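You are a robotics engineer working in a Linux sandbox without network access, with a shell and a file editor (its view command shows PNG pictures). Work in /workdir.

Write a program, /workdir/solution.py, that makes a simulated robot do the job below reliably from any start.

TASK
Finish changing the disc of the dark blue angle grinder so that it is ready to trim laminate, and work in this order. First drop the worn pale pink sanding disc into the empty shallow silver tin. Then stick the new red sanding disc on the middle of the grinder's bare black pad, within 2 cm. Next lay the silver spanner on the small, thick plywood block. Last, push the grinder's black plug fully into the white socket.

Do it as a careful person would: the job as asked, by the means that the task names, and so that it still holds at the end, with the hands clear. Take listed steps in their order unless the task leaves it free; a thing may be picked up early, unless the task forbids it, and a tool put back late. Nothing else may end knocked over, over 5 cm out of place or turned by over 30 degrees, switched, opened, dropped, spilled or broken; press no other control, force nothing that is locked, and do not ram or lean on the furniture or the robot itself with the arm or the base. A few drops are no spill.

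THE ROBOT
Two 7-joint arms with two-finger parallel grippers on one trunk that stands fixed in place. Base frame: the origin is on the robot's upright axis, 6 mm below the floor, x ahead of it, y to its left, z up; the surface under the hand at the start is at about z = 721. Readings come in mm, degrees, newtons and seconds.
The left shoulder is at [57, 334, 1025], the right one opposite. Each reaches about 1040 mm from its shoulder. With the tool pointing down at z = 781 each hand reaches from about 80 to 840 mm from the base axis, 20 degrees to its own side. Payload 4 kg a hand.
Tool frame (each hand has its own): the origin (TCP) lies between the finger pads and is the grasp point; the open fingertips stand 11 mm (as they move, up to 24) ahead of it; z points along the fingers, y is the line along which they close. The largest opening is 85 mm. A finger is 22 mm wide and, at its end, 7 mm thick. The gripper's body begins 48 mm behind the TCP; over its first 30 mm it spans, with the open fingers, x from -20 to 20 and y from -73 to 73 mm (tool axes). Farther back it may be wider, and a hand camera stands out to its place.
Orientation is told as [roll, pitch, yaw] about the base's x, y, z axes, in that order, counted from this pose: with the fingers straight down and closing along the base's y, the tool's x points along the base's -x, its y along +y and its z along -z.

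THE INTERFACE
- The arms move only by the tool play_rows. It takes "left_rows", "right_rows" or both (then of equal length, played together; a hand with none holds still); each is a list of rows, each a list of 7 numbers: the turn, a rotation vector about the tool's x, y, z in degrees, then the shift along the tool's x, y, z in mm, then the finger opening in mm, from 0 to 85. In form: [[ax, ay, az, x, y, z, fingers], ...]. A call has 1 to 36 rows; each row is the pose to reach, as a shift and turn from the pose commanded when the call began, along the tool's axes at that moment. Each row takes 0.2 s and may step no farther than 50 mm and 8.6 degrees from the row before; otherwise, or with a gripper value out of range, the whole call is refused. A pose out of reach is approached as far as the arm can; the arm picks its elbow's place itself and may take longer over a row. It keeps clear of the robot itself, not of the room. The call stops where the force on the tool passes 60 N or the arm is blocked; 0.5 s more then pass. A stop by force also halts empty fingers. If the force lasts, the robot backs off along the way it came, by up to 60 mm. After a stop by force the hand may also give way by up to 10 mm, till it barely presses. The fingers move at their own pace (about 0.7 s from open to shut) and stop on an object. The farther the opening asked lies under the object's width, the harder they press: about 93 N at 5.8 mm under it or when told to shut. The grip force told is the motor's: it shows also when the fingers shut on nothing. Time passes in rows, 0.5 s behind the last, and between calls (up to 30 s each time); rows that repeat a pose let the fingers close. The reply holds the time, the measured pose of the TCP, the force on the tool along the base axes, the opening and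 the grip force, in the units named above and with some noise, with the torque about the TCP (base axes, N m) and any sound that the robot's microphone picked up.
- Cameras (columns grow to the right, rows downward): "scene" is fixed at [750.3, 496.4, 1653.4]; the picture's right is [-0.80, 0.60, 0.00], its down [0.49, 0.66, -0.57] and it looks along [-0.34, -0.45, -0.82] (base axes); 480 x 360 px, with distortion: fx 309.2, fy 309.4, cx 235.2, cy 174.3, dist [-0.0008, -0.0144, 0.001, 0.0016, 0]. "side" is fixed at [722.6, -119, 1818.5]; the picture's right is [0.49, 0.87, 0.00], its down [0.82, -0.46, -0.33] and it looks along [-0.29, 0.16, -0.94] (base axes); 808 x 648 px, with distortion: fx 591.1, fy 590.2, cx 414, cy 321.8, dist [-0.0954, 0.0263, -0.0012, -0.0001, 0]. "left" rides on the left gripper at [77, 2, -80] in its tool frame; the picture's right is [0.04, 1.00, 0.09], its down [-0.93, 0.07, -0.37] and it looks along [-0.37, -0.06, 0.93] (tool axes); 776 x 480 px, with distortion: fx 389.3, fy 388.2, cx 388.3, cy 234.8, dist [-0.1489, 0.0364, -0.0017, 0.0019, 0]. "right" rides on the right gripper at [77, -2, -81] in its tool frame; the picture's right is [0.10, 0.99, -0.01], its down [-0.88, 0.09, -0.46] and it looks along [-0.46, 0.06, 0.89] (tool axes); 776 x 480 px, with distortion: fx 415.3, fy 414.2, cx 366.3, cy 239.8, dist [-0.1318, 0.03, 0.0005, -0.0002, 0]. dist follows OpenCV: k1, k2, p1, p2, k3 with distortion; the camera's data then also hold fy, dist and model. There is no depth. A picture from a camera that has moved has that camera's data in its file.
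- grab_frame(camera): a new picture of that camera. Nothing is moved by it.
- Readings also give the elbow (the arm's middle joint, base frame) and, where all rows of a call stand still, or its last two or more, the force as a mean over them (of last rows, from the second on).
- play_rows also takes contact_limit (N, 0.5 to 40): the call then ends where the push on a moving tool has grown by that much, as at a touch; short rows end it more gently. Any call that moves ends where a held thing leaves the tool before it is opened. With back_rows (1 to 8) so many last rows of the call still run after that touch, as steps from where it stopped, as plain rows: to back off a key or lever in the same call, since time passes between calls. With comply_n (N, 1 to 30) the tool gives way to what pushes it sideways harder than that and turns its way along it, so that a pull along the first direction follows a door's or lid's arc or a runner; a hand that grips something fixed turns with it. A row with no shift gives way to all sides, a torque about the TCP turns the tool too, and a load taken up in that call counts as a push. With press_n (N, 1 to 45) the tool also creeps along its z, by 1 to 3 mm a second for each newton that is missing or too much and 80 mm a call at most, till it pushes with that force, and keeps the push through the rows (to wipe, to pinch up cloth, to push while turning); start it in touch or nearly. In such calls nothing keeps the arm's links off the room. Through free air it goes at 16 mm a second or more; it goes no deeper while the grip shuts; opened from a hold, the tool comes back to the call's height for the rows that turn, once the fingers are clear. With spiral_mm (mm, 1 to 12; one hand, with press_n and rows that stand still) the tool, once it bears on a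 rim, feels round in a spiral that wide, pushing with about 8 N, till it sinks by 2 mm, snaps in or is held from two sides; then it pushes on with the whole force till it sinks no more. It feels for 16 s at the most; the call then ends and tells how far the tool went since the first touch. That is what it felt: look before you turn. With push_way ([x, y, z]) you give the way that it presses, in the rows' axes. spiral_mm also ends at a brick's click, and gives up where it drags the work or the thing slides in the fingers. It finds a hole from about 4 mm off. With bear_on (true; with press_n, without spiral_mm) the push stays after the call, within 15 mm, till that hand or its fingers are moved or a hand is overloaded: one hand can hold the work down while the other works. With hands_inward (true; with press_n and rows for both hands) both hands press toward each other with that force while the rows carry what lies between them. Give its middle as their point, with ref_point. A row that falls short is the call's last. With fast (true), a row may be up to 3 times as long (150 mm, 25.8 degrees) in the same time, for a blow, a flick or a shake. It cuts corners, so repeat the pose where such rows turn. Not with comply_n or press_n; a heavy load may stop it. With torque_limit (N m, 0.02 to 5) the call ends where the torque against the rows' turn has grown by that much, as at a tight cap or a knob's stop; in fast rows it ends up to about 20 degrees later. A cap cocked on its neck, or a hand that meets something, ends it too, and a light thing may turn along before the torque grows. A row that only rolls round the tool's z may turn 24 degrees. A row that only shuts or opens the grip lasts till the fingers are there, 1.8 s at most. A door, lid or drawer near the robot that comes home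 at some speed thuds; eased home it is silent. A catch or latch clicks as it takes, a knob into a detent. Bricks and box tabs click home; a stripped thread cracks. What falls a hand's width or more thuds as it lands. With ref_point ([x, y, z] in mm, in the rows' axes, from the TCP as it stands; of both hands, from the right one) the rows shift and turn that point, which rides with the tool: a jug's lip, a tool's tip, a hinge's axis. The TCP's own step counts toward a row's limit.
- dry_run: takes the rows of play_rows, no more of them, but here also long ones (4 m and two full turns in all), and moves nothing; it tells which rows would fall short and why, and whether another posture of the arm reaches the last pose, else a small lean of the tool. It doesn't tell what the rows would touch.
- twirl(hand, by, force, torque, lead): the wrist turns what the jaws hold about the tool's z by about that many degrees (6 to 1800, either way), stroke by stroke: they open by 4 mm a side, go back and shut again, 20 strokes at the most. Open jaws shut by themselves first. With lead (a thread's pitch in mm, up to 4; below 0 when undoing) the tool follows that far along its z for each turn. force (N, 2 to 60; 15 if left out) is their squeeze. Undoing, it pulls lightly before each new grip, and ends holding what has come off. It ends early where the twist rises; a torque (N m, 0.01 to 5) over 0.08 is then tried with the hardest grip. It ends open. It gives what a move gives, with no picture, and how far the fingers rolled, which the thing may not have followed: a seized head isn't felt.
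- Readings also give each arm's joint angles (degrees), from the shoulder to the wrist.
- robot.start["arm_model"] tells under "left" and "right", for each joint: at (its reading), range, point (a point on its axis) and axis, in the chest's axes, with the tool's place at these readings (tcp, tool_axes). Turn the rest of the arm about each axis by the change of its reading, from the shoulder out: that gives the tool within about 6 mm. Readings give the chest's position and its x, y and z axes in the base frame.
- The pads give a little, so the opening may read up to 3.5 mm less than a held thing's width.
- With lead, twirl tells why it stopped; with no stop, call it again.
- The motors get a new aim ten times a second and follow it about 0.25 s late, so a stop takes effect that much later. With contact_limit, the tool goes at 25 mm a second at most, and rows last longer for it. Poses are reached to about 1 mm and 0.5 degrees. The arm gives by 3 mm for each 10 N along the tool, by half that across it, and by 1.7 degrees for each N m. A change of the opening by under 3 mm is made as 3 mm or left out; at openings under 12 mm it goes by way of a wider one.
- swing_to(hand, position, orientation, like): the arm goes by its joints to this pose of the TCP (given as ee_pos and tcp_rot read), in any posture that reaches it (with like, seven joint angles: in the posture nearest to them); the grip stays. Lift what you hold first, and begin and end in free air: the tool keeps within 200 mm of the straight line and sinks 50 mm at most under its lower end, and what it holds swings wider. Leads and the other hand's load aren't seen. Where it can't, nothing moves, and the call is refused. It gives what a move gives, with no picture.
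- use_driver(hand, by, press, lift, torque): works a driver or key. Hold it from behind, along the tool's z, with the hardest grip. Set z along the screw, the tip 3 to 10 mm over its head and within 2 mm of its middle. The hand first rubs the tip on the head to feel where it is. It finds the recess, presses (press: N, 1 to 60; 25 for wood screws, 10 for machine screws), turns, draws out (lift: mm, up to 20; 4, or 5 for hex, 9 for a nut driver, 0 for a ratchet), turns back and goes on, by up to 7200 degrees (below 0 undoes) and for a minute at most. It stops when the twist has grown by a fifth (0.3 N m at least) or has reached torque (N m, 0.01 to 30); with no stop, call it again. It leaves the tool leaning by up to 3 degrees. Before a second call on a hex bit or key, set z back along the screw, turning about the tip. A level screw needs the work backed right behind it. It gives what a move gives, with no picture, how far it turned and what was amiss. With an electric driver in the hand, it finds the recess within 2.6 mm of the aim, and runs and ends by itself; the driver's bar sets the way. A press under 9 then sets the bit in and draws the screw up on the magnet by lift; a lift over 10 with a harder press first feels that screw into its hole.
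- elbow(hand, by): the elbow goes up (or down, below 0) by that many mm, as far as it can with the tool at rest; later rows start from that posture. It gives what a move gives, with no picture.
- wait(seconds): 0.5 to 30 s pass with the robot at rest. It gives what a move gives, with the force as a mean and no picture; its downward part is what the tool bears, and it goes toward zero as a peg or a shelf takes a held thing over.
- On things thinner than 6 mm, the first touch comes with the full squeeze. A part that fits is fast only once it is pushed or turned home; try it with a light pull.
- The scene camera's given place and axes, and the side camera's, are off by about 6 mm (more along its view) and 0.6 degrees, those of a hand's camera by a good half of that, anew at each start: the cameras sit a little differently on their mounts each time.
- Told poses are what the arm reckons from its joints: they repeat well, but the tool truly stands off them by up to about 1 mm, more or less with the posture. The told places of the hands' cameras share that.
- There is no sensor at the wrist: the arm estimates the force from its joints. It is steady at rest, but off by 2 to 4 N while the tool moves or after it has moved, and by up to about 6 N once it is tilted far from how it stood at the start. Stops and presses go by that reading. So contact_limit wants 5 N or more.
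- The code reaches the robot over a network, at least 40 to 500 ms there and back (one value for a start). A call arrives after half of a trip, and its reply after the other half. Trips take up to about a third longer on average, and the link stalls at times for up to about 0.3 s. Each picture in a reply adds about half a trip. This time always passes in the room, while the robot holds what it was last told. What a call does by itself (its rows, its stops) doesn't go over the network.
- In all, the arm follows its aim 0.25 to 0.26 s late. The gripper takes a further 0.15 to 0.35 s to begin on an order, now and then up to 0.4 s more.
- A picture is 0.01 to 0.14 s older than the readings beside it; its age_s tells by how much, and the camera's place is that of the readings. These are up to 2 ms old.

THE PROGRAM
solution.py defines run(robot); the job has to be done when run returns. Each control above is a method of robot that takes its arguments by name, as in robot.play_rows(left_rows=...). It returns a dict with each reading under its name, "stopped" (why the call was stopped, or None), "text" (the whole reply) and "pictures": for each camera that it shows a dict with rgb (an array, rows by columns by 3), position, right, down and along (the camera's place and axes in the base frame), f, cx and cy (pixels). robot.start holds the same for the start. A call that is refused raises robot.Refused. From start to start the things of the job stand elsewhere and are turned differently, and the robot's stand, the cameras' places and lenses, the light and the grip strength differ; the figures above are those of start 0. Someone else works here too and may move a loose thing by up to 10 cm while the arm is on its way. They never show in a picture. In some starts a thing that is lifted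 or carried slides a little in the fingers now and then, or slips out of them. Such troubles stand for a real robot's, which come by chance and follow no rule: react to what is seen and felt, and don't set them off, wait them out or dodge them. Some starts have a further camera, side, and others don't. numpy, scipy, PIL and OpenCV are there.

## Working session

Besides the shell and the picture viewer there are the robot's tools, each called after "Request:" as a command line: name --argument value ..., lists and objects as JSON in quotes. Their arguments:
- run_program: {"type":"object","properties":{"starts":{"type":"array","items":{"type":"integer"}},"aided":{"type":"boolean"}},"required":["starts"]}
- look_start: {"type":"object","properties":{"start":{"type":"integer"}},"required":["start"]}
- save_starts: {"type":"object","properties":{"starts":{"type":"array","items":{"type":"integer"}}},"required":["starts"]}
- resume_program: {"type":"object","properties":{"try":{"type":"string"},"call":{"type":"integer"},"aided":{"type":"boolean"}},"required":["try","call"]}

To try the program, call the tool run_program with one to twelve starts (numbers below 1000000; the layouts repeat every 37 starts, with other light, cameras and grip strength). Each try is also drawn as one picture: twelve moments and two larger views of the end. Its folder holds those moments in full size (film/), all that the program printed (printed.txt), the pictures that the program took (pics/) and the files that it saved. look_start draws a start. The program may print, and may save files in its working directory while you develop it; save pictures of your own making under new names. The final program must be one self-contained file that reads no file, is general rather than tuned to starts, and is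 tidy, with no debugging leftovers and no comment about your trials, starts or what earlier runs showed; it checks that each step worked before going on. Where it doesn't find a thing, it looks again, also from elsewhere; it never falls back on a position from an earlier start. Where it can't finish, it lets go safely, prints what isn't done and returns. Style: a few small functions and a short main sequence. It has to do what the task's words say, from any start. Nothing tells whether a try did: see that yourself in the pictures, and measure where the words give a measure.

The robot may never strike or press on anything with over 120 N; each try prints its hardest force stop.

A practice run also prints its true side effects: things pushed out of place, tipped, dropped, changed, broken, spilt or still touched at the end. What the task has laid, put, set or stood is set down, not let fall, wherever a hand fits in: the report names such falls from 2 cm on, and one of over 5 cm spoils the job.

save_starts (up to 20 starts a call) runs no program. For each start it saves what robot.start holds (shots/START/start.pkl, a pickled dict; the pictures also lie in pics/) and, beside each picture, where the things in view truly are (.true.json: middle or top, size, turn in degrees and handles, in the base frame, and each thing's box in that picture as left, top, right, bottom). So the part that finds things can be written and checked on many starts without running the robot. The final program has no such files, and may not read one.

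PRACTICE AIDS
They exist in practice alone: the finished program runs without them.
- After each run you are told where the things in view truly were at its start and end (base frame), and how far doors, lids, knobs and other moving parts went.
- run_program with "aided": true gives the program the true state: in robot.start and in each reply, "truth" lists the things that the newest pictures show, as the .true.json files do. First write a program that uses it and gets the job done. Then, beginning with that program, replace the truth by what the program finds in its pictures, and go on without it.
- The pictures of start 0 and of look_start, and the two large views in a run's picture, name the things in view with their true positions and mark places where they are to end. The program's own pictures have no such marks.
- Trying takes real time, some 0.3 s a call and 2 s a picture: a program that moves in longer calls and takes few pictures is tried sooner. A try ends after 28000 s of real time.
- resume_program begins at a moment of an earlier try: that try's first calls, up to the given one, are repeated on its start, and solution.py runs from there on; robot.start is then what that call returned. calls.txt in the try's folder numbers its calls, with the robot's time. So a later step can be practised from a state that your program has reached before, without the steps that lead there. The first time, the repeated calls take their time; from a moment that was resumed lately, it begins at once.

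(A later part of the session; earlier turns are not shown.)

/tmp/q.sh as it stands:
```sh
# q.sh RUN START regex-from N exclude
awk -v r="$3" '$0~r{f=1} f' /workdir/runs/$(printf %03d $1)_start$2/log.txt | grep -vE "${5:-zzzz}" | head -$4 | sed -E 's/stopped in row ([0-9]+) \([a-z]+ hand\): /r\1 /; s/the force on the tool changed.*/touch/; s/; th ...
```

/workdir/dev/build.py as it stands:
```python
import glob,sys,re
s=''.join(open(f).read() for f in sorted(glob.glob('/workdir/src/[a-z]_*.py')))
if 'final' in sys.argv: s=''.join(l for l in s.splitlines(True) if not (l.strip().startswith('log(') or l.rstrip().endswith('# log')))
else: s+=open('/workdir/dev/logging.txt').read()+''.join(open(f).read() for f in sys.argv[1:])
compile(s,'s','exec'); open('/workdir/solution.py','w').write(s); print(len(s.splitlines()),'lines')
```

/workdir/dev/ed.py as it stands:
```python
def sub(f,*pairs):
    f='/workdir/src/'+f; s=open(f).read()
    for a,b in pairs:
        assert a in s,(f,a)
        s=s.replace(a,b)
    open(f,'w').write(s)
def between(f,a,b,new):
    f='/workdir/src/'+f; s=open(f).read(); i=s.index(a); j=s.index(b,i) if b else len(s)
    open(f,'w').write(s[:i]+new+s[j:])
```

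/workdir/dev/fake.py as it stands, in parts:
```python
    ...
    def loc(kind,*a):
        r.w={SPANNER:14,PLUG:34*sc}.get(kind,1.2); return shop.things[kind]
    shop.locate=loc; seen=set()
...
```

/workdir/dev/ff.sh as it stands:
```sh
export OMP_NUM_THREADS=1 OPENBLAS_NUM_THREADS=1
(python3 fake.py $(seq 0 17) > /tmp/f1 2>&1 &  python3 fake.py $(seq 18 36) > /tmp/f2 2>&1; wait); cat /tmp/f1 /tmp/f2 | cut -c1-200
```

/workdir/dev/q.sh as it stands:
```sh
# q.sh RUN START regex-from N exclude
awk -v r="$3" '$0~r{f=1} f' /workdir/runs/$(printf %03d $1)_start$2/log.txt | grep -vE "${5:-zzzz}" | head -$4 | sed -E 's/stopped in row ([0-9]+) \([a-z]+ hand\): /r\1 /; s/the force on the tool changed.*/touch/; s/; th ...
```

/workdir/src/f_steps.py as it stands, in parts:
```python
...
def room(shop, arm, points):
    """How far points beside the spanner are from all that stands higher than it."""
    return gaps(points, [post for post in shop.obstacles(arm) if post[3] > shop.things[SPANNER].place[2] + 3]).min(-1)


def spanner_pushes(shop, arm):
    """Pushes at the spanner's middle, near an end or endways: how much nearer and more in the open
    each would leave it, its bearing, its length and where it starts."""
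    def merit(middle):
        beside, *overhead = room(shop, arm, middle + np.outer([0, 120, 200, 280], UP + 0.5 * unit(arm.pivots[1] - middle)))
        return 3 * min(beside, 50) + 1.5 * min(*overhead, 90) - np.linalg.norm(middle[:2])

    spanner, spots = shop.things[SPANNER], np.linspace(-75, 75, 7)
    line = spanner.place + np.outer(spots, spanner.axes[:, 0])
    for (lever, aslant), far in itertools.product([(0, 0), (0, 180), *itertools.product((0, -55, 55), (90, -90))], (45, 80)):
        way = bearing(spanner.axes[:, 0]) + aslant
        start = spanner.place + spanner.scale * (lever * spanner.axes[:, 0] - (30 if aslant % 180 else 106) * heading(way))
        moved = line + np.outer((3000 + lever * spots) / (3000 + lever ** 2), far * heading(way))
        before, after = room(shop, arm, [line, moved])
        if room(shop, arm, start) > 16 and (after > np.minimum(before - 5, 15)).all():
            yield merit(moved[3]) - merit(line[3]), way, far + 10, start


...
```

```bash
cd /workdir/dev && python3 - <<'E'
from ed import *
sub('f_steps.py',('''        if room(shop, arm, start) > 16 and (after > np.minimum(before - 5, 15)).all():
            yield merit(moved[3]) - merit(line[3]), way, far + 10, start
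''','''        gain = merit(moved[3]) - merit(line[3])
        if gain > -20 and room(shop, arm, start) > 16 and (after > np.minimum(before - 5, 15)).all():
            yield gain, way, far + 10, start
'''))
E
timeout 570 sh ff.sh >/dev/null; cat /tmp/f1 /tmp/f2 | wc -l; cat /tmp/f1 /tmp/f2 | grep -E '!|Not|Error' | cut -c1-200; python3 build.py
```

```text
40
Not done: plug into the socket (the plug did not get there).
0 rows 2425 calls 202 54s look max 68 | take_di 89 g3 (6) p19|bring !plug|bring !plug|bring !plug|bring !plug|bring !plug|bring !plug|bring !plug|bring !plug
Not done: plug into the socket (the plug did not get there).
1 rows 2403 calls 205 56s look max 50 | take_di 70 g3 (5) p11|take_di 97 g3 (6) p32|bring !plug|bring !plug|bring !plug|bring !plug|bring !plug|bring !plug|bring !plug|bring !plug
Not done: plug into the socket (the plug did not get there).
2 rows 2458 calls 219 60s look max 85 | take_di 95 g3 (5) p7|take_di 106 g3 (6) p20|bring !spanner|reach_o 113 g3 (13) p19|push ![-69. -41.] w-0|bring !plug|bring !plug|bring !plug|bring !plug|bring !
Not done: plug into the socket (the plug did not get there).
3 rows 2591 calls 232 58s look max 145 | take_di 103 g3 (6) p18|bring !spanner|reach_o 134 g10 (5) p11|push ![-45.   5.] w-0|bring !spanner|push ![-80.   8.] w-42|take_sp 112 g3 (6) p24|lay_spa 71 g4 
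Not done: plug into the socket (the plug did not get there).
4 rows 2206 calls 205 56s look max 61 | take_di 103 g3 (5) p8|take_di 122 g3 (6) p28|lay_dis 81 g6 (11) p12|bring !plug|bring !plug|bring !plug|bring !plug|bring !plug|bring !plug|bring !plug|bring !p
Not done: plug into the socket (the plug did not get there).
5 rows 2740 calls 234 62s look max 130 | take_di 92 g3 (6) p13|bring !spanner|reach_o 118 g10 (6) p33|push ![-79.  13.] w-0|bring !spanner|reach_o 72 g20 (0) p32|push ![-79.  13.] w-0|take_sp 67 g8 (1
Not done: plug into the socket (the plug did not get there).
6 rows 2364 calls 207 58s look max 72 | take_di 78 g3 (5) p14|take_di 87 g3 (6) p29|bring !plug|bring !plug|bring !plug|bring !plug|bring !plug|bring !plug|bring !plug|bring !plug
Not done: plug into the socket (the plug did not get there).
7 rows 2327 calls 205 55s look max 44 | take_di 105 g3 (5) p8|take_di 87 g3 (6) p24|bring !plug|bring !plug|bring !plug|bring !plug|bring !plug|bring !plug|bring !plug|bring !plug
Not done: plug into the socket (the plug did not get there).
8 rows 2387 calls 206 53s look max 82 | take_di 86 g3 (6) p12|lay_dis 89 g3 (11) p21|press_d 68 g14 (13) p29|bring !plug|bring !plug|bring !plug|bring !plug|bring !plug|bring !plug|bring !plug|bring !
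Not done: plug into the socket (the plug did not get there).
9 rows 2424 calls 203 54s look max 47 | take_di 87 g3 (5) p9|take_di 97 g3 (6) p31|lay_spa 66 g11 (6) p32|take_pl 86 g7 (5) p34|bring !plug|take_pl 86 g7 (5) p16|bring !plug|take_pl 86 g7 (5) p34|brin
Not done: plug into the socket (the plug did not get there).
18 rows 2413 calls 204 51s look max 87 | take_di 86 g3 (6) p26|lay_dis 94 g4 (11) p21|bring !plug|bring !plug|bring !plug|bring !plug|bring !plug|bring !plug|bring !plug|bring !plug
Not done: plug into the socket (the plug did not get there).
19 rows 2372 calls 204 55s look max 99 | take_di 68 g3 (5) p15|take_di 79 g3 (6) p16|bring !plug|bring !plug|bring !plug|bring !plug|bring !plug|bring !plug|bring !plug|bring !plug
Not done: plug into the socket (the plug did not get there).
20 rows 2357 calls 203 54s look max 113 | take_di 133 g3 (6) p16|bring !plug|bring !plug|bring !plug|bring !plug|bring !plug|bring !plug|bring !plug|bring !plug
Not done: plug into the socket (the plug did not get there).
21 rows 2389 calls 206 56s look max 61 | take_di 92 g3 (6) p24|bring !plug|bring !plug|bring !plug|bring !plug|bring !plug|bring !plug|bring !plug|bring !plug
Not done: plug into the socket (the plug did not get there).
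22 rows 2294 calls 204 52s look max 153 | bring !plug|bring !plug|bring !plug|bring !plug|bring !plug|bring !plug|bring !plug|bring !plug
Not done: plug into the socket (the plug did not get there).
23 rows 2365 calls 202 57s look max 71 | take_di 80 g3 (6) p26|take_pl 126 g8 (24) p12|bring !plug|take_pl 127 g8 (24) p11|bring !plug|take_pl 125 g8 (24) p23|bring !plug|take_pl 125 g8 (24) p22|bring
Not done: plug into the socket (the plug did not get there).
24 rows 2586 calls 219 60s look max 76 | take_di 90 g3 (5) p16|take_di 67 g3 (6) p17|bring !spanner|reach_o 68 g9 (14) p21|push ![-69. -40.] w-0|bring !plug|take_pl 67 g25 (0) p18|bring !plug|bring !p
Not done: plug into the socket (the plug did not get there).
25 rows 2423 calls 204 54s look max 111 | take_di 74 g3 (5) p8|take_di 92 g3 (6) p26|lay_dis 68 g7 (7) p23|press_d 69 g11 (8) p25|bring !plug|bring !plug|bring !plug|bring !plug|bring !plug|bring !plu
Not done: plug into the socket (the plug did not get there).
26 rows 2366 calls 206 54s look max 44 | take_di 82 g3 (5) p19|take_di 74 g3 (6) p19|lay_dis 71 g7 (7) p10|bring !plug|bring !plug|bring !plug|bring !plug|bring !plug|bring !plug|bring !plug|bring !pl
Not done: plug into the socket (the plug did not get there).
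27 rows 2346 calls 202 59s look max 79 | take_di 77 g3 (5) p18|take_di 95 g3 (6) p30|bring !plug|bring !plug|bring !plug|bring !plug|bring !plug|bring !plug|bring !plug|bring !plug
1274 lines
```

```bash
cd /workdir/dev; pkill -f fake.py; export OMP_NUM_THREADS=1; python3 fake.py 1 -v 2>&1 | grep -E "TROUBLE|plug" | head -4 | cut -c1-160; diff <(sed -n '/^def over_socket/,/^def in_socket/p' ../src_034/f_steps.py) <(sed -n '/^def over_socket/,/^def in_socket/p' ../src/f_steps.py)
```

```text
   take_plug choose right [ 438. -159.  872.    0.   -0. -308.] cost 13 gap 23 (0) play 20
   bring TROUBLE plug the fingers missed the plug
   take_plug choose right [ 438. -159.  872.    0.   -0. -308.] cost 13 gap 23 (0) play 20
   bring TROUBLE plug the fingers missed the plug
```

```bash
cd /workdir/dev && sed -i 's/{SPANNER:14,PLUG:34\*sc}/{SPANNER:14,PLUG:34*sc,SOCKET:34*sc}/' fake.py && export OMP_NUM_THREADS=1; (python3 fake.py 1 9 28 29 31 32 > /tmp/f1 2>&1 & python3 fake.py 23 30 33 34 35 36 > /tmp/f2 2>&1; wait); cat /tmp/f1 /tmp/f2 | wc -l; cat /tmp/f1 /tmp/f2 | grep -E '!plug|!worn|!new|Not|Error' | cut -c1-160 | head -5; python3 build.py
```

```text
12
1274 lines
```

Request:
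run_program --starts '[100,101,102,103,104,105,106,107,108,109,110,135]' --aided false

```text
start 100: the program ran to its end; ended at 506 s after 186 calls; force stops 0; side effects: none; picture: runs/038_start100/film.png
truly, at the start (base frame, mm): used sanding disc middle [515.0, -131.0, 911.0], turned 90.0 degrees; shallow tin middle [736.0, -135.0, 814.0], turned -19.0 degrees; new coarse disc middle [506.0, 71.0, 861.0], turned 90.0 degrees; grinder pad face top [697.0, 378.0, 892.0], turned 90.0 degrees; spanner middle [644.0, 2.0, 791.0], turned -20.0 degrees; plywood block middle [388.0, 213.0, 796.0], turned -63.0 degrees; grinder plug middle [463.0, -257.0, 810.0], turned -37.0 degrees; socket middle [366.0, -449.0, 821.0], turned 90.0 degrees; glue spreader middle [622.0, 198.0, 1090.0], turned 143.0 degrees; wood stain tin middle [537.0, -126.0, 849.0], turned 90.0 degrees; cut-off glue bottle middle [622.0, 198.0, 938.0], turned 118.0 degrees; claw hammer middle [548.0, -450.0, 803.0], turned 97.0 degrees; small wax polish tin middle [506.0, 71.0, 824.0], turned 90.0 degrees; grinder switch middle [596.0, 343.0, 819.0], slid to 0.0 (shut 0.0, open 11.0); angle grinder middle [571.0, 378.0, 825.0], turned 0.0 degrees; laminate chip middle [650.0, -340.0, 788.0], turned -177.0 degrees
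truly, at the end (base frame, mm): used sanding disc middle [736.0, -138.0, 792.0], turned 114.0 degrees; shallow tin middle [736.0, -135.0, 814.0], turned -19.0 degrees; new coarse disc middle [691.0, 376.0, 893.0], turned 38.0 degrees; grinder pad face top [697.0, 378.0, 892.0], turned 89.0 degrees; spanner middle [386.0, 216.0, 809.0], turned 117.0 degrees; plywood block middle [388.0, 213.0, 796.0], turned -63.0 degrees; grinder plug middle [366.0, -449.0, 835.0], turned -90.0 degrees; socket middle [366.0, -449.0, 821.0], turned 90.0 degrees; glue spreader middle [622.0, 198.0, 1090.0], turned 143.0 degrees; angle grinder middle [571.0, 378.0, 825.0], turned 0.0 degrees; claw hammer middle [548.0, -450.0, 803.0], turned 97.0 degrees; grinder pad middle [697.0, 378.0, 886.0], turned to -1.2 degrees (shut 0.0, open 360.0); grinder switch middle [596.0, 343.0, 819.0], slid to 0.0 (shut 0.0, open 11.0); flat file middle [622.0, 487.0, 790.0], turned 172.0 degrees; cut-off glue bottle middle [622.0, 198.0, 938.0], turned 118.0 degrees; white drawer front middle [692.0, -509.0, 795.0], turned 84.0 degrees
truly, parts that move: grinder switch slides from 0 (shut) to 11 (open) mm: 0 at the start, 0 to 0 on the way, 0 at the end; grinder pad turns from 0 (shut) to 360 (open) degrees: 0 at the start, -1.2 to 0 on the way, -1.2 at the end

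start 101: the program ran to its end; ended at 769 s after 307 calls; force stops 0; side effects: spanner was dropped, not set down; picture: runs/038_start101/film.png
truly, at the start (base frame, mm): used sanding disc middle [507.0, -33.0, 817.0], turned 85.0 degrees; shallow tin middle [714.0, -61.0, 730.0], turned 22.0 degrees; new coarse disc middle [514.0, 150.0, 771.0], turned 85.0 degrees; grinder pad face top [711.0, 412.0, 800.0], turned 85.0 degrees; spanner middle [608.0, 57.0, 709.0], turned 0.0 degrees; plywood block middle [469.0, 310.0, 714.0], turned -9.0 degrees; grinder plug middle [385.0, -66.0, 726.0], turned 54.0 degrees; socket middle [348.0, -307.0, 735.0], turned 85.0 degrees; glue spreader middle [619.0, 262.0, 965.0], turned 108.0 degrees; cut-off glue bottle middle [619.0, 262.0, 835.0], turned 83.0 degrees; wood stain tin middle [527.0, -30.0, 761.0], turned 85.0 degrees; small wax polish tin middle [514.0, 150.0, 738.0], turned 85.0 degrees; claw hammer middle [509.0, -322.0, 719.0], turned 92.0 degrees; grinder cord middle [439.0, 333.0, 714.0]; laminate chip middle [600.0, -229.0, 706.0], turned -176.0 degrees; grinder switch middle [616.0, 388.0, 734.0], slid to 0.0 (shut 0.0, open 10.0)
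truly, at the end (base frame, mm): used sanding disc middle [717.0, -60.0, 710.0], turned 45.0 degrees; shallow tin middle [714.0, -61.0, 730.0], turned 22.0 degrees; new coarse disc middle [718.0, 412.0, 801.0], turned 126.0 degrees; grinder pad face top [707.0, 413.0, 800.0], turned 86.0 degrees; spanner middle [507.0, 277.0, 724.0], turned 2.0 degrees; plywood block middle [469.0, 310.0, 714.0], turned -9.0 degrees; grinder plug middle [385.0, -66.0, 726.0], turned 54.0 degrees; socket middle [348.0, -307.0, 735.0], turned 85.0 degrees; glue spreader middle [620.0, 261.0, 965.0], turned 108.0 degrees; cut-off glue bottle middle [621.0, 262.0, 835.0], turned 82.0 degrees
truly, parts that move: grinder switch slides from 0 (shut) to 10 (open) mm: 0 at the start, 0 to 0 on the way, 0 at the end; grinder pad turns from 0 (shut) to 360 (open) degrees: 0 at the start, 0 to 1.3 on the way, 0.7 at the end
spanner stopped in row 18 (left hand): the held thing left the tool; the commanded pose is now the measured on
spanner the left arm has no free way there
spanner the fingers did not land where they should
spanner the left arm has no free way there
spanner the fingers did not land where they should
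spanner the left arm has no free way there
spanner the fingers did not land where they should
spanner the left arm has no free way there
spanner the fingers did not land where they should
Not done: spanner onto the block, plug into the socket (the fingers did not land where they should).

start 102: the program ran to its end; ended at 551 s after 204 calls; force stops 0; side effects: none; picture: runs/038_start102/film.png
truly, at the start (base frame, mm): used sanding disc middle [503.0, -158.0, 820.0], turned 88.0 degrees; shallow tin middle [751.0, -26.0, 732.0], turned 176.0 degrees; new coarse disc middle [499.0, 27.0, 773.0], turned 88.0 degrees; grinder pad face top [682.0, 301.0, 803.0], turned 88.0 degrees; spanner middle [651.0, -13.0, 711.0], turned 78.0 degrees; plywood block middle [515.0, 187.0, 716.0], turned 178.0 degrees; grinder plug middle [427.0, -268.0, 728.0], turned 103.0 degrees; socket middle [358.0, -442.0, 737.0], turned 88.0 degrees; glue spreader middle [661.0, 169.0, 961.0], turned 137.0 degrees; cut-off glue bottle middle [661.0, 169.0, 834.0], turned 112.0 degrees; small wax polish tin middle [499.0, 27.0, 740.0], turned 88.0 degrees; grinder switch middle [589.0, 271.0, 736.0], slid to 0.0 (shut 0.0, open 10.0); claw hammer middle [522.0, -448.0, 721.0], turned 95.0 degrees; wood stain tin middle [523.0, -153.0, 763.0], turned 88.0 degrees; grinder pad middle [682.0, 301.0, 797.0], turned to 0.0 degrees (shut 0.0, open 360.0); grinder cord middle [436.0, 215.0, 716.0]
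truly, at the end (base frame, mm): used sanding disc middle [752.0, -27.0, 712.0], turned 100.0 degrees; shallow tin middle [756.0, -27.0, 732.0], turned 176.0 degrees; new coarse disc middle [682.0, 300.0, 803.0], turned 40.0 degrees; grinder pad face top [682.0, 301.0, 803.0], turned 91.0 degrees; spanner middle [508.0, 165.0, 729.0], turned 27.0 degrees; plywood block middle [509.0, 157.0, 716.0], turned 175.0 degrees; grinder plug middle [358.0, -442.0, 751.0], turned 88.0 degrees; socket middle [358.0, -442.0, 737.0], turned 88.0 degrees; glue spreader middle [661.0, 169.0, 961.0], turned 137.0 degrees; claw hammer middle [522.0, -448.0, 721.0], turned 95.0 degrees
truly, parts that move: grinder switch slides from 0 (shut) to 10 (open) mm: 0 at the start, 0 to 0 on the way, 0 at the end; grinder pad turns from 0 (shut) to 360 (open) degrees: 0 at the start, -0.3 to 2.4 on the way, 2.4 at the end
spanner the fingers missed the spanner

start 103: the program ran to its end; ended at 527 s after 211 calls; force stops 0; side effects: none; picture: runs/038_start103/film.png
truly, at the start (base frame, mm): used sanding disc middle [579.0, -149.0, 902.0], turned 94.0 degrees; shallow tin middle [829.0, -69.0, 805.0], turned -106.0 degrees; new coarse disc middle [557.0, 51.0, 857.0], turned 94.0 degrees; grinder pad face top [729.0, 367.0, 883.0], turned 94.0 degrees; spanner middle [793.0, 74.0, 783.0], turned -152.0 degrees; plywood block middle [431.0, 124.0, 788.0], turned -90.0 degrees; grinder plug middle [458.0, -212.0, 801.0], turned -5.0 degrees; socket middle [451.0, -473.0, 812.0], turned 94.0 degrees; glue spreader middle [687.0, 179.0, 1060.0], turned 111.0 degrees; cut-off glue bottle middle [687.0, 179.0, 919.0], turned 86.0 degrees; grinder cord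 middle [424.0, 233.0, 787.0]; grinder switch middle [631.0, 326.0, 810.0], slid to 0.0 (shut 0.0, open 11.0); small wax polish tin middle [557.0, 51.0, 817.0], turned 94.0 degrees; angle grinder middle [604.0, 360.0, 817.0], turned 4.0 degrees; grinder pad middle [729.0, 367.0, 876.0], turned to 0.0 degrees (shut 0.0, open 360.0); wood stain tin middle [601.0, -143.0, 840.0], turned 94.0 degrees
truly, at the end (base frame, mm): used sanding disc middle [831.0, -70.0, 784.0], turned 105.0 degrees; shallow tin middle [829.0, -69.0, 805.0], turned -106.0 degrees; new coarse disc middle [728.0, 368.0, 884.0], turned 44.0 degrees; grinder pad face top [729.0, 367.0, 883.0], turned 93.0 degrees; spanner middle [429.0, 126.0, 801.0], turned 91.0 degrees; plywood block middle [431.0, 124.0, 788.0], turned -90.0 degrees; grinder plug middle [451.0, -473.0, 826.0], turned -86.0 degrees; socket middle [451.0, -473.0, 812.0], turned 94.0 degrees; angle grinder middle [604.0, 360.0, 817.0], turned 4.0 degrees; glue spreader middle [687.0, 179.0, 1060.0], turned 111.0 degrees; claw hammer middle [631.0, -463.0, 794.0], turned 100.0 degrees; grinder switch middle [630.0, 326.0, 810.0], slid to 0.0 (shut 0.0, open 11.0); grinder pad middle [729.0, 367.0, 876.0], turned to -0.2 degrees (shut 0.0, open 360.0); flat file middle [652.0, 445.0, 781.0], turned -173.0 degrees; grinder cord middle [410.0, 206.0, 784.0]
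truly, parts that move: grinder switch slides from 0 (shut) to 11 (open) mm: 0 at the start, 0 to 0 on the way, 0 at the end; grinder pad turns from 0 (shut) to 360 (open) degrees: 0 at the start, -0.2 to 0 on the way, -0.2 at the end
spanner the left arm has no free way there

start 104: the program ran to its end; ended at 1494 s after 652 calls; force stops 0; side effects: none; picture: runs/038_start104/film.png
truly, at the start (base frame, mm): used sanding disc middle [535.0, -236.0, 909.0], turned 85.0 degrees; shallow tin middle [812.0, -288.0, 811.0], turned 155.0 degrees; new coarse disc middle [543.0, -31.0, 857.0], turned 85.0 degrees; grinder pad face top [763.0, 262.0, 890.0], turned 85.0 degrees; spanner middle [754.0, -68.0, 788.0], turned 41.0 degrees; plywood block middle [544.0, 123.0, 793.0], turned 158.0 degrees; grinder plug middle [510.0, -351.0, 801.0], turned 126.0 degrees; socket middle [358.0, -545.0, 818.0], turned 85.0 degrees; wood stain tin middle [558.0, -233.0, 846.0], turned 85.0 degrees; claw hammer middle [539.0, -561.0, 800.0], turned 92.0 degrees; glue spreader middle [713.0, 58.0, 1089.0], turned 100.0 degrees; grinder cord middle [431.0, 202.0, 790.0]; small wax polish tin middle [543.0, -31.0, 820.0], turned 85.0 degrees; amber screw tub middle [723.0, -403.0, 826.0], turned 130.0 degrees; laminate chip middle [653.0, -466.0, 784.0], turned 48.0 degrees; cut-off glue bottle middle [713.0, 58.0, 936.0], turned 75.0 degrees
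truly, at the end (base frame, mm): used sanding disc middle [806.0, -290.0, 789.0], turned 113.0 degrees; shallow tin middle [812.0, -288.0, 811.0], turned 155.0 degrees; new coarse disc middle [763.0, 263.0, 890.0], turned 85.0 degrees; grinder pad face top [763.0, 262.0, 890.0], turned 85.0 degrees; spanner middle [547.0, 123.0, 806.0], turned -20.0 degrees; plywood block middle [545.0, 123.0, 793.0], turned 158.0 degrees; grinder plug middle [358.0, -544.0, 836.0], turned 85.0 degrees; socket middle [358.0, -545.0, 818.0], turned 85.0 degrees; claw hammer middle [539.0, -561.0, 800.0], turned 92.0 degrees; wood stain tin middle [558.0, -233.0, 846.0], turned 85.0 degrees; laminate chip middle [653.0, -466.0, 784.0], turned 48.0 degrees; amber screw tub middle [723.0, -403.0, 826.0], turned 130.0 degrees
truly, parts that move: grinder switch slides from 0 (shut) to 12 (open) mm: 0 at the start, 0 to 0 on the way, 0 at the end; grinder pad turns from 0 (shut) to 360 (open) degrees: 0 at the start, -0.3 to 0 on the way, -0.2 at the end
spanner the left arm has no free way there
no snap
plug the socket is not to be found
plug the socket is not to be found
plug the socket is not to be found
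plug the socket is not to be found
plug the socket is not to be found

start 105: the program ran to its end; ended at 454 s after 185 calls; force stops 0; side effects: none; picture: runs/038_start105/film.png
truly, at the start (base frame, mm): used sanding disc middle [530.0, -142.0, 822.0], turned 86.0 degrees; shallow tin middle [740.0, -144.0, 734.0], turned -15.0 degrees; new coarse disc middle [535.0, 42.0, 777.0], turned 86.0 degrees; grinder pad face top [730.0, 305.0, 805.0], turned 86.0 degrees; spanner middle [696.0, -47.0, 714.0], turned -163.0 degrees; plywood block middle [541.0, 185.0, 718.0], turned -147.0 degrees; grinder plug middle [411.0, -208.0, 730.0], turned -110.0 degrees; socket middle [372.0, -418.0, 740.0], turned 86.0 degrees; glue spreader middle [680.0, 128.0, 952.0], turned 76.0 degrees; cut-off glue bottle middle [680.0, 128.0, 831.0], turned 51.0 degrees; wood stain tin middle [549.0, -139.0, 766.0], turned 86.0 degrees; claw hammer middle [536.0, -432.0, 725.0], turned 93.0 degrees; small wax polish tin middle [535.0, 42.0, 743.0], turned 86.0 degrees; amber screw tub middle [673.0, -283.0, 747.0], turned 134.0 degrees; grinder cord middle [416.0, 198.0, 713.0]; grinder switch middle [636.0, 281.0, 738.0], slid to 0.0 (shut 0.0, open 10.0)
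truly, at the end (base frame, mm): used sanding disc middle [745.0, -145.0, 715.0], turned 106.0 degrees; shallow tin middle [740.0, -144.0, 734.0], turned -15.0 degrees; new coarse disc middle [735.0, 306.0, 806.0], turned 135.0 degrees; grinder pad face top [730.0, 305.0, 805.0], turned 84.0 degrees; spanner middle [541.0, 184.0, 730.0], turned -147.0 degrees; plywood block middle [542.0, 185.0, 718.0], turned -147.0 degrees; grinder plug middle [372.0, -418.0, 753.0], turned -94.0 degrees; socket middle [372.0, -418.0, 740.0], turned 86.0 degrees
truly, parts that move: grinder switch slides from 0 (shut) to 10 (open) mm: 0 at the start, 0 to 0 on the way, 0 at the end; grinder pad turns from 0 (shut) to 360 (open) degrees: 0 at the start, -2.5 to 0 on the way, -1.2 at the end

start 106: the program ran to its end; ended at 564 s after 217 calls; force stops 0; side effects: none; picture: runs/038_start106/film.png
truly, at the start (base frame, mm): used sanding disc middle [501.0, -59.0, 795.0], turned 95.0 degrees; shallow tin middle [669.0, -63.0, 709.0], turned 84.0 degrees; new coarse disc middle [477.0, 119.0, 748.0], turned 95.0 degrees; grinder pad face top [623.0, 405.0, 778.0], turned 95.0 degrees; spanner middle [631.0, 110.0, 689.0], turned -134.0 degrees; plywood block middle [411.0, 240.0, 694.0], turned -107.0 degrees; grinder plug middle [370.0, -147.0, 703.0], turned -77.0 degrees; socket middle [392.0, -350.0, 714.0], turned 95.0 degrees; glue spreader middle [626.0, 249.0, 932.0], turned 167.0 degrees; cut-off glue bottle middle [626.0, 249.0, 809.0], turned 142.0 degrees; small wax polish tin middle [477.0, 119.0, 716.0], turned 95.0 degrees; grinder switch middle [536.0, 366.0, 713.0], slid to 0.0 (shut 0.0, open 10.0); grinder pad middle [623.0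, 405.0, 773.0], turned to 0.0 degrees (shut 0.0, open 360.0); angle grinder middle [512.0, 395.0, 719.0], turned 5.0 degrees; grinder cord middle [340.0, 269.0, 687.0]; laminate chip middle [672.0, 240.0, 686.0], turned -87.0 degrees
truly, at the end (base frame, mm): used sanding disc middle [670.0, -66.0, 690.0], turned 50.0 degrees; shallow tin middle [669.0, -63.0, 709.0], turned 84.0 degrees; new coarse disc middle [627.0, 403.0, 779.0], turned 37.0 degrees; grinder pad face top [623.0, 405.0, 778.0], turned 95.0 degrees; spanner middle [410.0, 235.0, 706.0], turned -106.0 degrees; plywood block middle [410.0, 241.0, 694.0], turned -107.0 degrees; grinder plug middle [392.0, -350.0, 728.0], turned -85.0 degrees; socket middle [392.0, -350.0, 714.0], turned 95.0 degrees; glue spreader middle [626.0, 249.0, 932.0], turned 167.0 degrees; grinder pad middle [623.0, 405.0, 773.0], turned to 0.0 degrees (shut 0.0, open 360.0); angle grinder middle [512.0, 395.0, 719.0], turned 5.0 degrees
truly, parts that move: grinder switch slides from 0 (shut) to 10 (open) mm: 0 at the start, 0 to 0 on the way, 0 at the end; grinder pad turns from 0 (shut) to 360 (open) degrees: 0 at the start, -0.1 to 0.1 on the way, 0 at the end
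spanner the fingers missed the spanner

start 107: the program ran to its end; ended at 590 s after 222 calls; force stops 0; side effects: none; picture: runs/038_start107/film.png
truly, at the start (base frame, mm): used sanding disc middle [530.0, -159.0, 831.0], turned 85.0 degrees; shallow tin middle [682.0, -178.0, 741.0], turned 83.0 degrees; new coarse disc middle [537.0, 28.0, 788.0], turned 85.0 degrees; grinder pad face top [737.0, 297.0, 813.0], turned 85.0 degrees; spanner middle [643.0, -24.0, 720.0], turned 53.0 degrees; plywood block middle [420.0, 33.0, 725.0], turned -78.0 degrees; grinder plug middle [446.0, -96.0, 737.0], turned -140.0 degrees; socket middle [369.0, -440.0, 747.0], turned 85.0 degrees; glue spreader middle [685.0, 132.0, 996.0], turned 158.0 degrees; wood stain tin middle [551.0, -156.0, 773.0], turned 85.0 degrees; claw hammer middle [536.0, -455.0, 731.0], turned 92.0 degrees; cut-off glue bottle middle [685.0, 132.0, 856.0], turned 133.0 degrees; small wax polish tin middle [537.0, 28.0, 752.0], turned 85.0 degrees; amber screw tub middle [689.0, -306.0, 755.0], turned 52.0 degrees; laminate chip middle [629.0, -373.0, 717.0], turned -164.0 degrees; grinder switch middle [640.0, 272.0, 746.0], slid to 0.0 (shut 0.0, open 11.0)
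truly, at the end (base frame, mm): used sanding disc middle [684.0, -181.0, 721.0], turned 12.0 degrees; shallow tin middle [682.0, -178.0, 741.0], turned 83.0 degrees; new coarse disc middle [736.0, 298.0, 814.0], turned 135.0 degrees; grinder pad face top [737.0, 297.0, 813.0], turned 86.0 degrees; spanner middle [419.0, 34.0, 738.0], turned 103.0 degrees; plywood block middle [420.0, 33.0, 725.0], turned -78.0 degrees; grinder plug middle [369.0, -440.0, 761.0], turned -94.0 degrees; socket middle [369.0, -440.0, 747.0], turned 85.0 degrees; claw hammer middle [536.0, -455.0, 731.0], turned 92.0 degrees
truly, parts that move: grinder switch slides from 0 (shut) to 11 (open) mm: 0 at the start, 0 to 0 on the way, 0 at the end; grinder pad turns from 0 (shut) to 360 (open) degrees: 0 at the start, 0 to 0.2 on the way, 0.2 at the end
spanner the fingers missed the spanner
spanner the left arm has no free way there

start 108: the program ran to its end; ended at 716 s after 265 calls; force stops 0; side effects: none; picture: runs/038_start108/film.png
truly, at the start (base frame, mm): used sanding disc middle [529.0, -202.0, 832.0], turned 85.0 degrees; shallow tin middle [765.0, -244.0, 742.0], turned 68.0 degrees; new coarse disc middle [537.0, -13.0, 788.0], turned 85.0 degrees; grinder pad face top [740.0, 256.0, 814.0], turned 85.0 degrees; spanner middle [773.0, -48.0, 720.0], turned -4.0 degrees; plywood block middle [423.0, 89.0, 725.0], turned 100.0 degrees; grinder plug middle [404.0, -187.0, 738.0], turned 137.0 degrees; socket middle [364.0, -483.0, 747.0], turned 85.0 degrees; glue spreader middle [638.0, 140.0, 997.0], turned 110.0 degrees; wood stain tin middle [549.0, -199.0, 774.0], turned 85.0 degrees; claw hammer middle [530.0, -499.0, 731.0],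 turned 92.0 degrees; amber screw tub middle [674.0, -392.0, 755.0], turned 79.0 degrees; cut-off glue bottle middle [638.0, 140.0, 856.0], turned 85.0 degrees; laminate chip middle [624.0, -420.0, 717.0], turned -176.0 degrees; small wax polish tin middle [537.0, -13.0, 752.0], turned 85.0 degrees; grinder switch middle [643.0, 231.0, 746.0], slid to 0.0 (shut 0.0, open 11.0)
truly, at the end (base frame, mm): used sanding disc middle [766.0, -241.0, 721.0], turned 100.0 degrees; shallow tin middle [766.0, -244.0, 742.0], turned 68.0 degrees; new coarse disc middle [736.0, 259.0, 815.0], turned 126.0 degrees; grinder pad face top [740.0, 256.0, 814.0], turned 86.0 degrees; spanner middle [424.0, 85.0, 737.0], turned -79.0 degrees; plywood block middle [423.0, 88.0, 725.0], turned 100.0 degrees; grinder plug middle [364.0, -483.0, 761.0], turned 85.0 degrees; socket middle [364.0, -483.0, 747.0], turned 85.0 degrees; wood stain tin middle [481.0, -284.0, 774.0], turned -106.0 degrees; claw hammer middle [530.0, -499.0, 731.0], turned 92.0 degrees
truly, parts that move: grinder switch slides from 0 (shut) to 11 (open) mm: 0 at the start, 0 to 0 on the way, 0 at the end; grinder pad turns from 0 (shut) to 360 (open) degrees: -0 at the start, -0 to 1.5 on the way, 1.1 at the end
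plug stopped in row 7 (right hand): the held thing left the tool; the commanded pose is now the measured one

start 109: the program ran to its end; ended at 543 s after 203 calls; force stops 0; side effects: none; picture: runs/038_start109/film.png
truly, at the start (base frame, mm): used sanding disc middle [499.0, -199.0, 907.0], turned 88.0 degrees; shallow tin middle [749.0, -230.0, 809.0], turned 42.0 degrees; new coarse disc middle [498.0, 6.0, 860.0], turned 88.0 degrees; grinder pad face top [706.0, 309.0, 888.0], turned 88.0 degrees; spanner middle [705.0, 5.0, 786.0], turned -101.0 degrees; plywood block middle [401.0, 175.0, 791.0], turned 18.0 degrees; grinder plug middle [472.0, -310.0, 805.0], turned -36.0 degrees; socket middle [335.0, -515.0, 816.0], turned 88.0 degrees; glue spreader middle [662.0, 131.0, 1047.0], turned 69.0 degrees; wood stain tin middle [522.0, -195.0, 844.0], turned 88.0 degrees; cut-off glue bottle middle [662.0, 131.0, 914.0], turned 44.0 degrees; small wax polish tin middle [498.0, 6.0, 821.0], turned 88.0 degrees; grinder cord middle [374.0, 205.0, 791.0]; grinder switch middle [601.0, 278.0, 814.0], slid to 0.0 (shut 0.0, open 12.0); claw hammer middle [518.0, -523.0, 798.0], turned 95.0 degrees; angle grinder middle [578.0, 314.0, 821.0], turned -2.0 degrees
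truly, at the end (base frame, mm): used sanding disc middle [754.0, -229.0, 787.0], turned 106.0 degrees; shallow tin middle [750.0, -230.0, 809.0], turned 42.0 degrees; new coarse disc middle [711.0, 308.0, 889.0], turned 137.0 degrees; grinder pad face top [706.0, 309.0, 888.0], turned 86.0 degrees; spanner middle [399.0, 173.0, 804.0], turned -177.0 degrees; plywood block middle [400.0, 175.0, 791.0], turned 18.0 degrees; grinder plug middle [335.0, -515.0, 830.0], turned -92.0 degrees; socket middle [335.0, -515.0, 816.0], turned 88.0 degrees; claw hammer middle [518.0, -523.0, 798.0], turned 95.0 degrees; angle grinder middle [578.0, 315.0, 821.0], turned -2.0 degrees; flat file middle [635.0, 397.0, 784.0], turned -179.0 degrees; laminate chip middle [629.0, -416.0, 783.0], turned -164.0 degrees; grinder pad middle [706.0, 309.0, 882.0], turned to -1.8 degrees (shut 0.0, open 360.0); wood stain tin middle [522.0, -195.0, 844.0], turned 88.0 degrees; grinder switch middle [601.0, 278.0, 814.0], slid to 0.0 (shut 0.0, open 12.0); glue spreader middle [662.0, 131.0, 1047.0], turned 69.0 degrees
truly, parts that move: grinder switch slides from 0 (shut) to 12 (open) mm: 0 at the start, 0 to 0 on the way, 0 at the end; grinder pad turns from 0 (shut) to 360 (open) degrees: 0 at the start, -1.8 to 0 on the way, -1.8 at the end
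spanner the left arm has no free way there

start 110: the program ran to its end; ended at 472 s after 184 calls; force stops 0; side effects: none; picture: runs/038_start110/film.png
truly, at the start (base frame, mm): used sanding disc middle [524.0, -139.0, 831.0], turned 89.0 degrees; shallow tin middle [730.0, -153.0, 743.0], turned -78.0 degrees; new coarse disc middle [518.0, 46.0, 786.0], turned 89.0 degrees; grinder pad face top [700.0, 323.0, 814.0], turned 89.0 degrees; spanner middle [636.0, 28.0, 722.0], turned 41.0 degrees; plywood block middle [447.0, 187.0, 727.0], turned 119.0 degrees; grinder plug middle [433.0, -290.0, 739.0], turned 146.0 degrees; socket middle [381.0, -426.0, 748.0], turned 89.0 degrees; glue spreader middle [680.0, 203.0, 977.0], turned 146.0 degrees; cut-off glue bottle middle [680.0, 203.0, 848.0], turned 121.0 degrees; small wax polish tin middle [518.0, 46.0, 752.0], turned 89.0 degrees; grinder switch middle [606.0, 293.0, 747.0], slid to 0.0 (shut 0.0, open 10.0); wood stain tin middle [543.0, -135.0, 774.0], turned 89.0 degrees; grinder pad middle [700.0, 323.0, 808.0], turned to 0.0 degrees (shut 0.0, open 360.0); angle grinder middle [585.0, 326.0, 753.0], turned -1.0 degrees; claw hammer middle [546.0, -431.0, 732.0], turned 96.0 degrees
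truly, at the end (base frame, mm): used sanding disc middle [735.0, -152.0, 723.0], turned 99.0 degrees; shallow tin middle [730.0, -153.0, 743.0], turned -78.0 degrees; new coarse disc middle [696.0, 324.0, 815.0], turned 30.0 degrees; grinder pad face top [700.0, 323.0, 814.0], turned 90.0 degrees; spanner middle [447.0, 186.0, 738.0], turned 120.0 degrees; plywood block middle [447.0, 187.0, 727.0], turned 119.0 degrees; grinder plug middle [381.0, -426.0, 762.0], turned 89.0 degrees; socket middle [381.0, -426.0, 748.0], turned 89.0 degrees; glue spreader middle [680.0, 203.0, 977.0], turned 146.0 degrees
truly, parts that move: grinder switch slides from 0 (shut) to 10 (open) mm: 0 at the start, 0 to 0 on the way, 0 at the end; grinder pad turns from 0 (shut) to 360 (open) degrees: 0 at the start, 0 to 1.5 on the way, 1.5 at the end

start 135: the program ran to its end; ended at 615 s after 261 calls; force stops 0; side effects: none; picture: runs/038_start135/film.png
truly, at the start (base frame, mm): used sanding disc middle [495.0, -133.0, 921.0], turned 89.0 degrees; shallow tin middle [733.0, -150.0, 823.0], turned 5.0 degrees; new coarse disc middle [491.0, 73.0, 870.0], turned 89.0 degrees; grinder pad face top [694.0, 379.0, 902.0], turned 89.0 degrees; spanner middle [734.0, 49.0, 800.0], turned -60.0 degrees; plywood block middle [410.0, 222.0, 805.0], turned 160.0 degrees; grinder plug middle [421.0, -180.0, 819.0], turned -171.0 degrees; socket middle [336.0, -451.0, 831.0], turned 89.0 degrees; glue spreader middle [622.0, 193.0, 1083.0], turned 96.0 degrees; cut-off glue bottle middle [622.0, 193.0, 939.0], turned 71.0 degrees; small wax polish tin middle [491.0, 73.0, 833.0], turned 89.0 degrees; wood stain tin middle [518.0, -128.0, 858.0],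 turned 89.0 degrees; claw hammer middle [518.0, -457.0, 813.0], turned 95.0 degrees; amber screw tub middle [652.0, -283.0, 838.0], turned 34.0 degrees; laminate chip middle [620.0, -343.0, 797.0], turned -149.0 degrees; grinder cord middle [342.0, 309.0, 801.0]
truly, at the end (base frame, mm): used sanding disc middle [736.0, -150.0, 801.0], turned 117.0 degrees; shallow tin middle [733.0, -150.0, 823.0], turned 5.0 degrees; new coarse disc middle [692.0, 377.0, 903.0], turned 29.0 degrees; grinder pad face top [694.0, 379.0, 902.0], turned 88.0 degrees; spanner middle [406.0, 222.0, 818.0], turned 146.0 degrees; plywood block middle [410.0, 222.0, 805.0], turned 160.0 degrees; grinder plug middle [336.0, -451.0, 845.0], turned -91.0 degrees; socket middle [336.0, -451.0, 831.0], turned 89.0 degrees; glue spreader middle [622.0, 193.0, 1083.0], turned 96.0 degrees; angle grinder middle [567.0, 382.0, 835.0], turned -1.0 degrees; claw hammer middle [518.0, -457.0, 813.0], turned 95.0 degrees; grinder switch middle [590.0, 346.0, 828.0], slid to 0.0 (shut 0.0, open 12.0); grinder pad middle [694.0, 379.0, 896.0], turned to -0.0 degrees (shut 0.0, open 360.0); flat file middle [636.0, 459.0, 799.0], turned 171.0 degrees; cut-off glue bottle middle [622.0, 193.0, 939.0], turned 71.0 degrees; laminate chip middle [620.0, -343.0, 797.0], turned -149.0 degrees
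truly, parts that move: grinder switch slides from 0 (shut) to 12 (open) mm: 0 at the start, 0 to 0 on the way, 0 at the end; grinder pad turns from 0 (shut) to 360 (open) degrees: 0 at the start, 0 to 0.2 on the way, -0 at the end; spindle lock button slides from 0 (shut) to 4 (open) mm: -0 at the start, -0 to 0.6 on the way, -0 at the end
spanner the left arm has no free way there
spanner the left arm has no free way there
```

```bash
cd /workdir && cp -r src src_038; for s in 102 106 107; do grep -B6 -A2 "TROUBLE spanner the fingers missed" runs/038_start$s/log.txt | sed -E 's/stopped in row.*//; s/ +/ /g' | cut -c1-120; echo; done; sh dev/q.sh 38 104 "in hand" 26 "choose|holes|find socket" | cut -c1-150
```

```text
 388 c146 p46 on block [ 10.5 -55.8 4. ]
 391 c147 p46 choose left [524. 130. 839. 3. -1. -16.] cost 15 gap 16 (18) play 32
 395 c149 p47 stayed spanner [0.3 1.5] 0.31
 407 c151 p47 . left [523.9 129.1 747.5 3. -0.9 -15.5] w 31.6 F [-1.6, 0.3, 1.0] 
 407 c151 p47 land True 1.6
 409 c152 p47 grasp [524.4 128.5 749.1 3.1 -0.5 -15.5] w 0.0
 409 c152 p47 TROUBLE spanner the fingers missed the spanner
 416 c155 p47 choose left [458. 155. 901. -2. -5. -20.] cost 2 gap 27 (18) play 38
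 418 c157 p48 choose left [470. 86. 901. 3. -4. 40.] cost 5 gap 72 (18) play 51

 350 c139 p43 on block [-13.7 -38.6 5.2]
 354 c140 p43 choose left [444. 216. 815. 0. -0. 71.] cost 2 gap 19 (21) play 25
 358 c142 p44 stayed spanner [1.5 1.5] 0.34
 370 c144 p44 . left [444.6 216.2 731.7 0.2 0. 70.5] w 31.6 F [-1.0, -1.2, 2.9] 
 370 c144 p44 land True -6.5
 372 c145 p44 grasp [444.6 216.2 732.4 0.2 0. 70.5] w 0.0
 372 c145 p44 TROUBLE spanner the fingers missed the spanner
 378 c148 p44 choose left [479. 156. 878. 4. 2. 120.] cost 3 gap 20 (18) play 50
 382 c150 p45 choose left [409. 156. 878. 4. -2. 60.] cost 5 gap 40 (18) play 34

 305 c121 p38 find spanner 3 [641.7 -24.4 721.6] 0.32 0.42 scale 0.97
 308 c122 p38 choose left [642. -24. 832. 0. -0. 54.] cost 22 gap 10 (5) play 24
 314 c124 p39 stayed spanner [ 1.6 -0.6] 0.54
 326 c126 p39 . left [642. -24.7 739.4 0. -0.1 54.3] w 32.5 F [-0.5, -0.8, 1.6] 
 326 c126 p39 land True 2.2
 327 c127 p39 grasp [642. -24.4 740. 0. -0.1 54.3] w 0.0
 327 c127 p39 TROUBLE spanner the fingers missed the spanner
 333 c130 p39 choose left [646. -47. 907. -10. -2. 100.] cost 20 gap 25 (18) play 33
 337 c132 p40 choose left [576. -48. 895. 2. -5. 20.] cost 11 gap 35 (5) play 40

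 510 c187 p55 in hand 0 [ 359.2 -544.8 905.7]
 522 c190 p55  right [ 358.8 -542.8 867.6 -2.4 0.7 -185 ] w 38.0 F [2.4, 1.1, -0.8] r5 it sank and bears again, or is held from two sides
 522 c190 p55 spiral [ 0.3 2.1 -16.3]
 526 c191 p55 press [ 0.2 1.5 -20.8]
 527 c192 p55 TROUBLE no snap
 557 c204 p59 flips [((1.0), (0.85), (0.035)), ((-0.99), (0.79), (0.007))]
 557 c204 p59 find plug 4 [ 358.2 -544 846.4] 0.23 0.85 scale 1.10
 557 c204 p59 in socket [ 0.1 0.8 19.2] [0.01 0.05 1 ]
 718 c283 p98 TROUBLE plug the socket is not to be found
 740 c293 p102 flips [((1.0), (0.84), (0.04)), ((-0.99), (0.79), (0.006))]
 740 c293 p102 find plug 4 [ 358.1 -544 846.4] 0.23 0.84 scale 1.10
 740 c293 p102 in socket [ 0 0.9 19.2] [0.01 0.07 1 ]
 903 c372 p141 TROUBLE plug the socket is not to be found
 925 c382 p145 flips [((1.0), (0.84), (0.026)), ((-0.99), (0.83), (0.009))]
 925 c382 p145 find plug 4 [ 358.1 -544.1 846.4] 0.24 0.84 scale 1.10
 925 c382 p145 in socket [ 0 0.8 19.2] [0 0.04 1 ]
 1087 c461 p184 TROUBLE plug the socket is not to be found
 1109 c471 p188 flips [((1.0), (0.82), (0.033)), ((-0.99), (0.8), (0.005))]
 1109 c471 p188 find plug 4 [ 358.1 -544.1 846.4] 0.23 0.82 scale 1.10
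 1109 c471 p188 in socket [-0 0.8 19.3] [0 0.03 1 ]
 1272 c550 p227 TROUBLE plug the socket is not to be found
 1294 c560 p231 flips [((1.0), (0.83), (0.022)), ((-0.99), (0.82), (0.006))]
 1294 c560 p231 find plug 4 [ 358.1 -544.1 846.5] 0.23 0.83 scale 1.10
 1294 c560 p231 in socket [ 0 0.8 19.3] [0.01 0.02 1 ]
 1459 c639 p270 TROUBLE plug the socket is not to be found
 1481 c649 p274 flips [((1.0), (0.81), (0.024)), ((-0.99), (0.8), (0.003))]
```

```bash
cd /workdir; for s in 102 106; do grep -E "find spanner 3|on block|stayed ply" runs/038_start$s/log.txt | sed -E 's/ +/ /g' | cut -c1-100; echo; done; sh dev/q.sh 38 107 "fingers missed" 8 "choose|  \. " | cut -c1-100; for s in 100 102 103 104 105 106 107 108 109 110 135; do echo $s $(grep -E " spiral | press \[| in socket" runs/038_start$s/log.txt | grep -A2 spiral | tail -3 | cut -d' ' -f6- | sed -E 's/ +/ /g'); done
```

```text
 314 c119 p38 find spanner 3 [651.1 -12.3 711.6] 0.31 0.63 scale 1.00
 344 c128 p40 stayed plywood block [ 0.1 -0. ] 0.58
 375 c140 p43 find spanner 3 [438.2 219.6 727.9] 0.21 0.28 scale 0.93
 375 c140 p43 find spanner 3 [600.2 176.3 711.5] 0.16 0.20 scale 0.93
 375 c140 p43 find spanner 3 [515.3 129.8 728.3] 0.15 0.28 scale 0.92
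 388 c146 p46 find spanner 3 [524. 131. 728.] 0.14 0.29 scale 1.03
 388 c146 p46 find spanner 3 [431.1 157.8 728.1] 0.13 0.13 scale 0.98
 388 c146 p46 find spanner 3 [600.6 163.4 711.5] 0.12 0.19 scale 0.94
 388 c146 p46 stayed plywood block [0.3 0.2] 0.84
 388 c146 p46 on block [ 10.5 -55.8 4. ]
 428 c161 p50 find spanner 3 [434. 159.2 711.5] 0.16 0.20 scale 0.93
 428 c161 p50 find spanner 3 [514.5 105.2 728.2] 0.14 0.26 scale 1.02
 428 c161 p50 find spanner 3 [511.7 166.3 728.3] 0.13 0.61 scale 1.02
 428 c161 p50 stayed plywood block [-3.3 3.1] 0.36
 428 c161 p50 on block [ -2.8 -20.8 4.2]

 291 c118 p38 find spanner 3 [631.4 111.7 689.4] 0.32 0.44 scale 1.00
 320 c127 p40 stayed plywood block [-0.4 -0.6] 0.49
 350 c139 p43 find spanner 3 [444. 216.3 705.2] 0.31 0.37 scale 0.90
 350 c139 p43 find spanner 3 [475.7 270.2 688.9] 0.21 0.21 scale 1.00
 350 c139 p43 find spanner 3 [362.1 262. 689. ] 0.17 0.19 scale 0.90
 350 c139 p43 stayed plywood block [0.4 0. ] 0.83
 350 c139 p43 on block [-13.7 -38.6 5.2]
 391 c154 p47 find spanner 3 [488.6 217.5 689.7] 0.32 0.58 scale 0.92
 418 c163 p49 stayed plywood block [-1. -0.3] 0.49
 449 c175 p52 find spanner 3 [409.5 235.1 705.9] 0.30 0.69 scale 0.99
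 449 c175 p52 find spanner 3 [516.1 283.8 688.9] 0.23 0.18 scale 0.90
 449 c175 p52 stayed plywood block [-0.7 0.2] 0.81
 449 c175 p52 on block [-5.6 -0.2 5.9]

 327 c127 p39 TROUBLE spanner the fingers missed the spanner
 346 c136 p42 find spanner 3 [719.9 -25.9 721.1] 0.28 0.43 scale 0.98
 346 c136 p42 find spanner 3 [667.2 -65.3 737.8] 0.14 0.16 scale 0.94
 361 c142 p45 find spanner 3 [721.9 -22.8 720.9] 0.40 0.48 scale 0.98
 364 c143 p45 TROUBLE spanner the left arm has no free way there
 372 c147 p45 push [746 -40 721] [-45 32 0] gain 34
 382 c149 p45 land True 1.3
 406 c159 p48 find spanner 3 [683.8 0.7 720.9] 0.39 0.45 scale 0.98
100 spiral [ 0.7 0.2 -24.6] press [ 0.8 0. -24.8] in socket [ 0.1 -0. 14. ] [-0.01 -0.04 1. ]
102 spiral [ -0.8 -0.6 -21.2] press [ -0.5 -0.4 -23. ] in socket [-0.1 0. 13.4] [0.01 0.01 1. ]
103 spiral [ 1.4 -0.1 -18.8] press [ 1.2 -0.4 -24.3] in socket [ 0.4 0.2 15. ] [ 0.01 -0.01 1. ]
104 spiral [ 0.3 2.1 -16.3] press [ 0.2 1.5 -20.8] in socket [ 0.1 0.8 19.2] [0.01 0.05 1. ]
105 spiral [ 0.5 0.1 -22.2] press [ 0.3 0.2 -22.5] in socket [-0.2 0. 13.4] [ 0. -0.03 1. ]
106 spiral [ 2.2 -0.2 -17.9] press [ 2.2 0.1 -22.5] in socket [-0.3 0.2 12.3] [-0. -0.01 1. ]
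107 spiral [ 0.8 -0.5 -21.8] press [ 1. -0.2 -22.8] in socket [ 0.2 0. 13.8] [-0.01 -0.02 1. ]
108 spiral [ 0.7 0.9 -21.8] press [ 0.7 0.8 -21.8] in socket [-0.2 0.1 13.1] [ 0.01 -0.01 1. ]
109 spiral [ 0.2 0.1 -25.1] press [ 0.1 0.1 -25.2] in socket [ 0.2 0. 14.9] [-0.01 -0.03 1. ]
110 spiral [ 0.4 -0.5 -18.8] press [ 0.2 0. -23.7] in socket [ 0.1 0.2 13. ] [ 0.01 -0.02 1. ]
135 spiral [ 1.2 0.2 -23.1] press [ 0.9 0.4 -24.6] in socket [ 0.8 0.2 15.4] [-0. 0. 1.]
```

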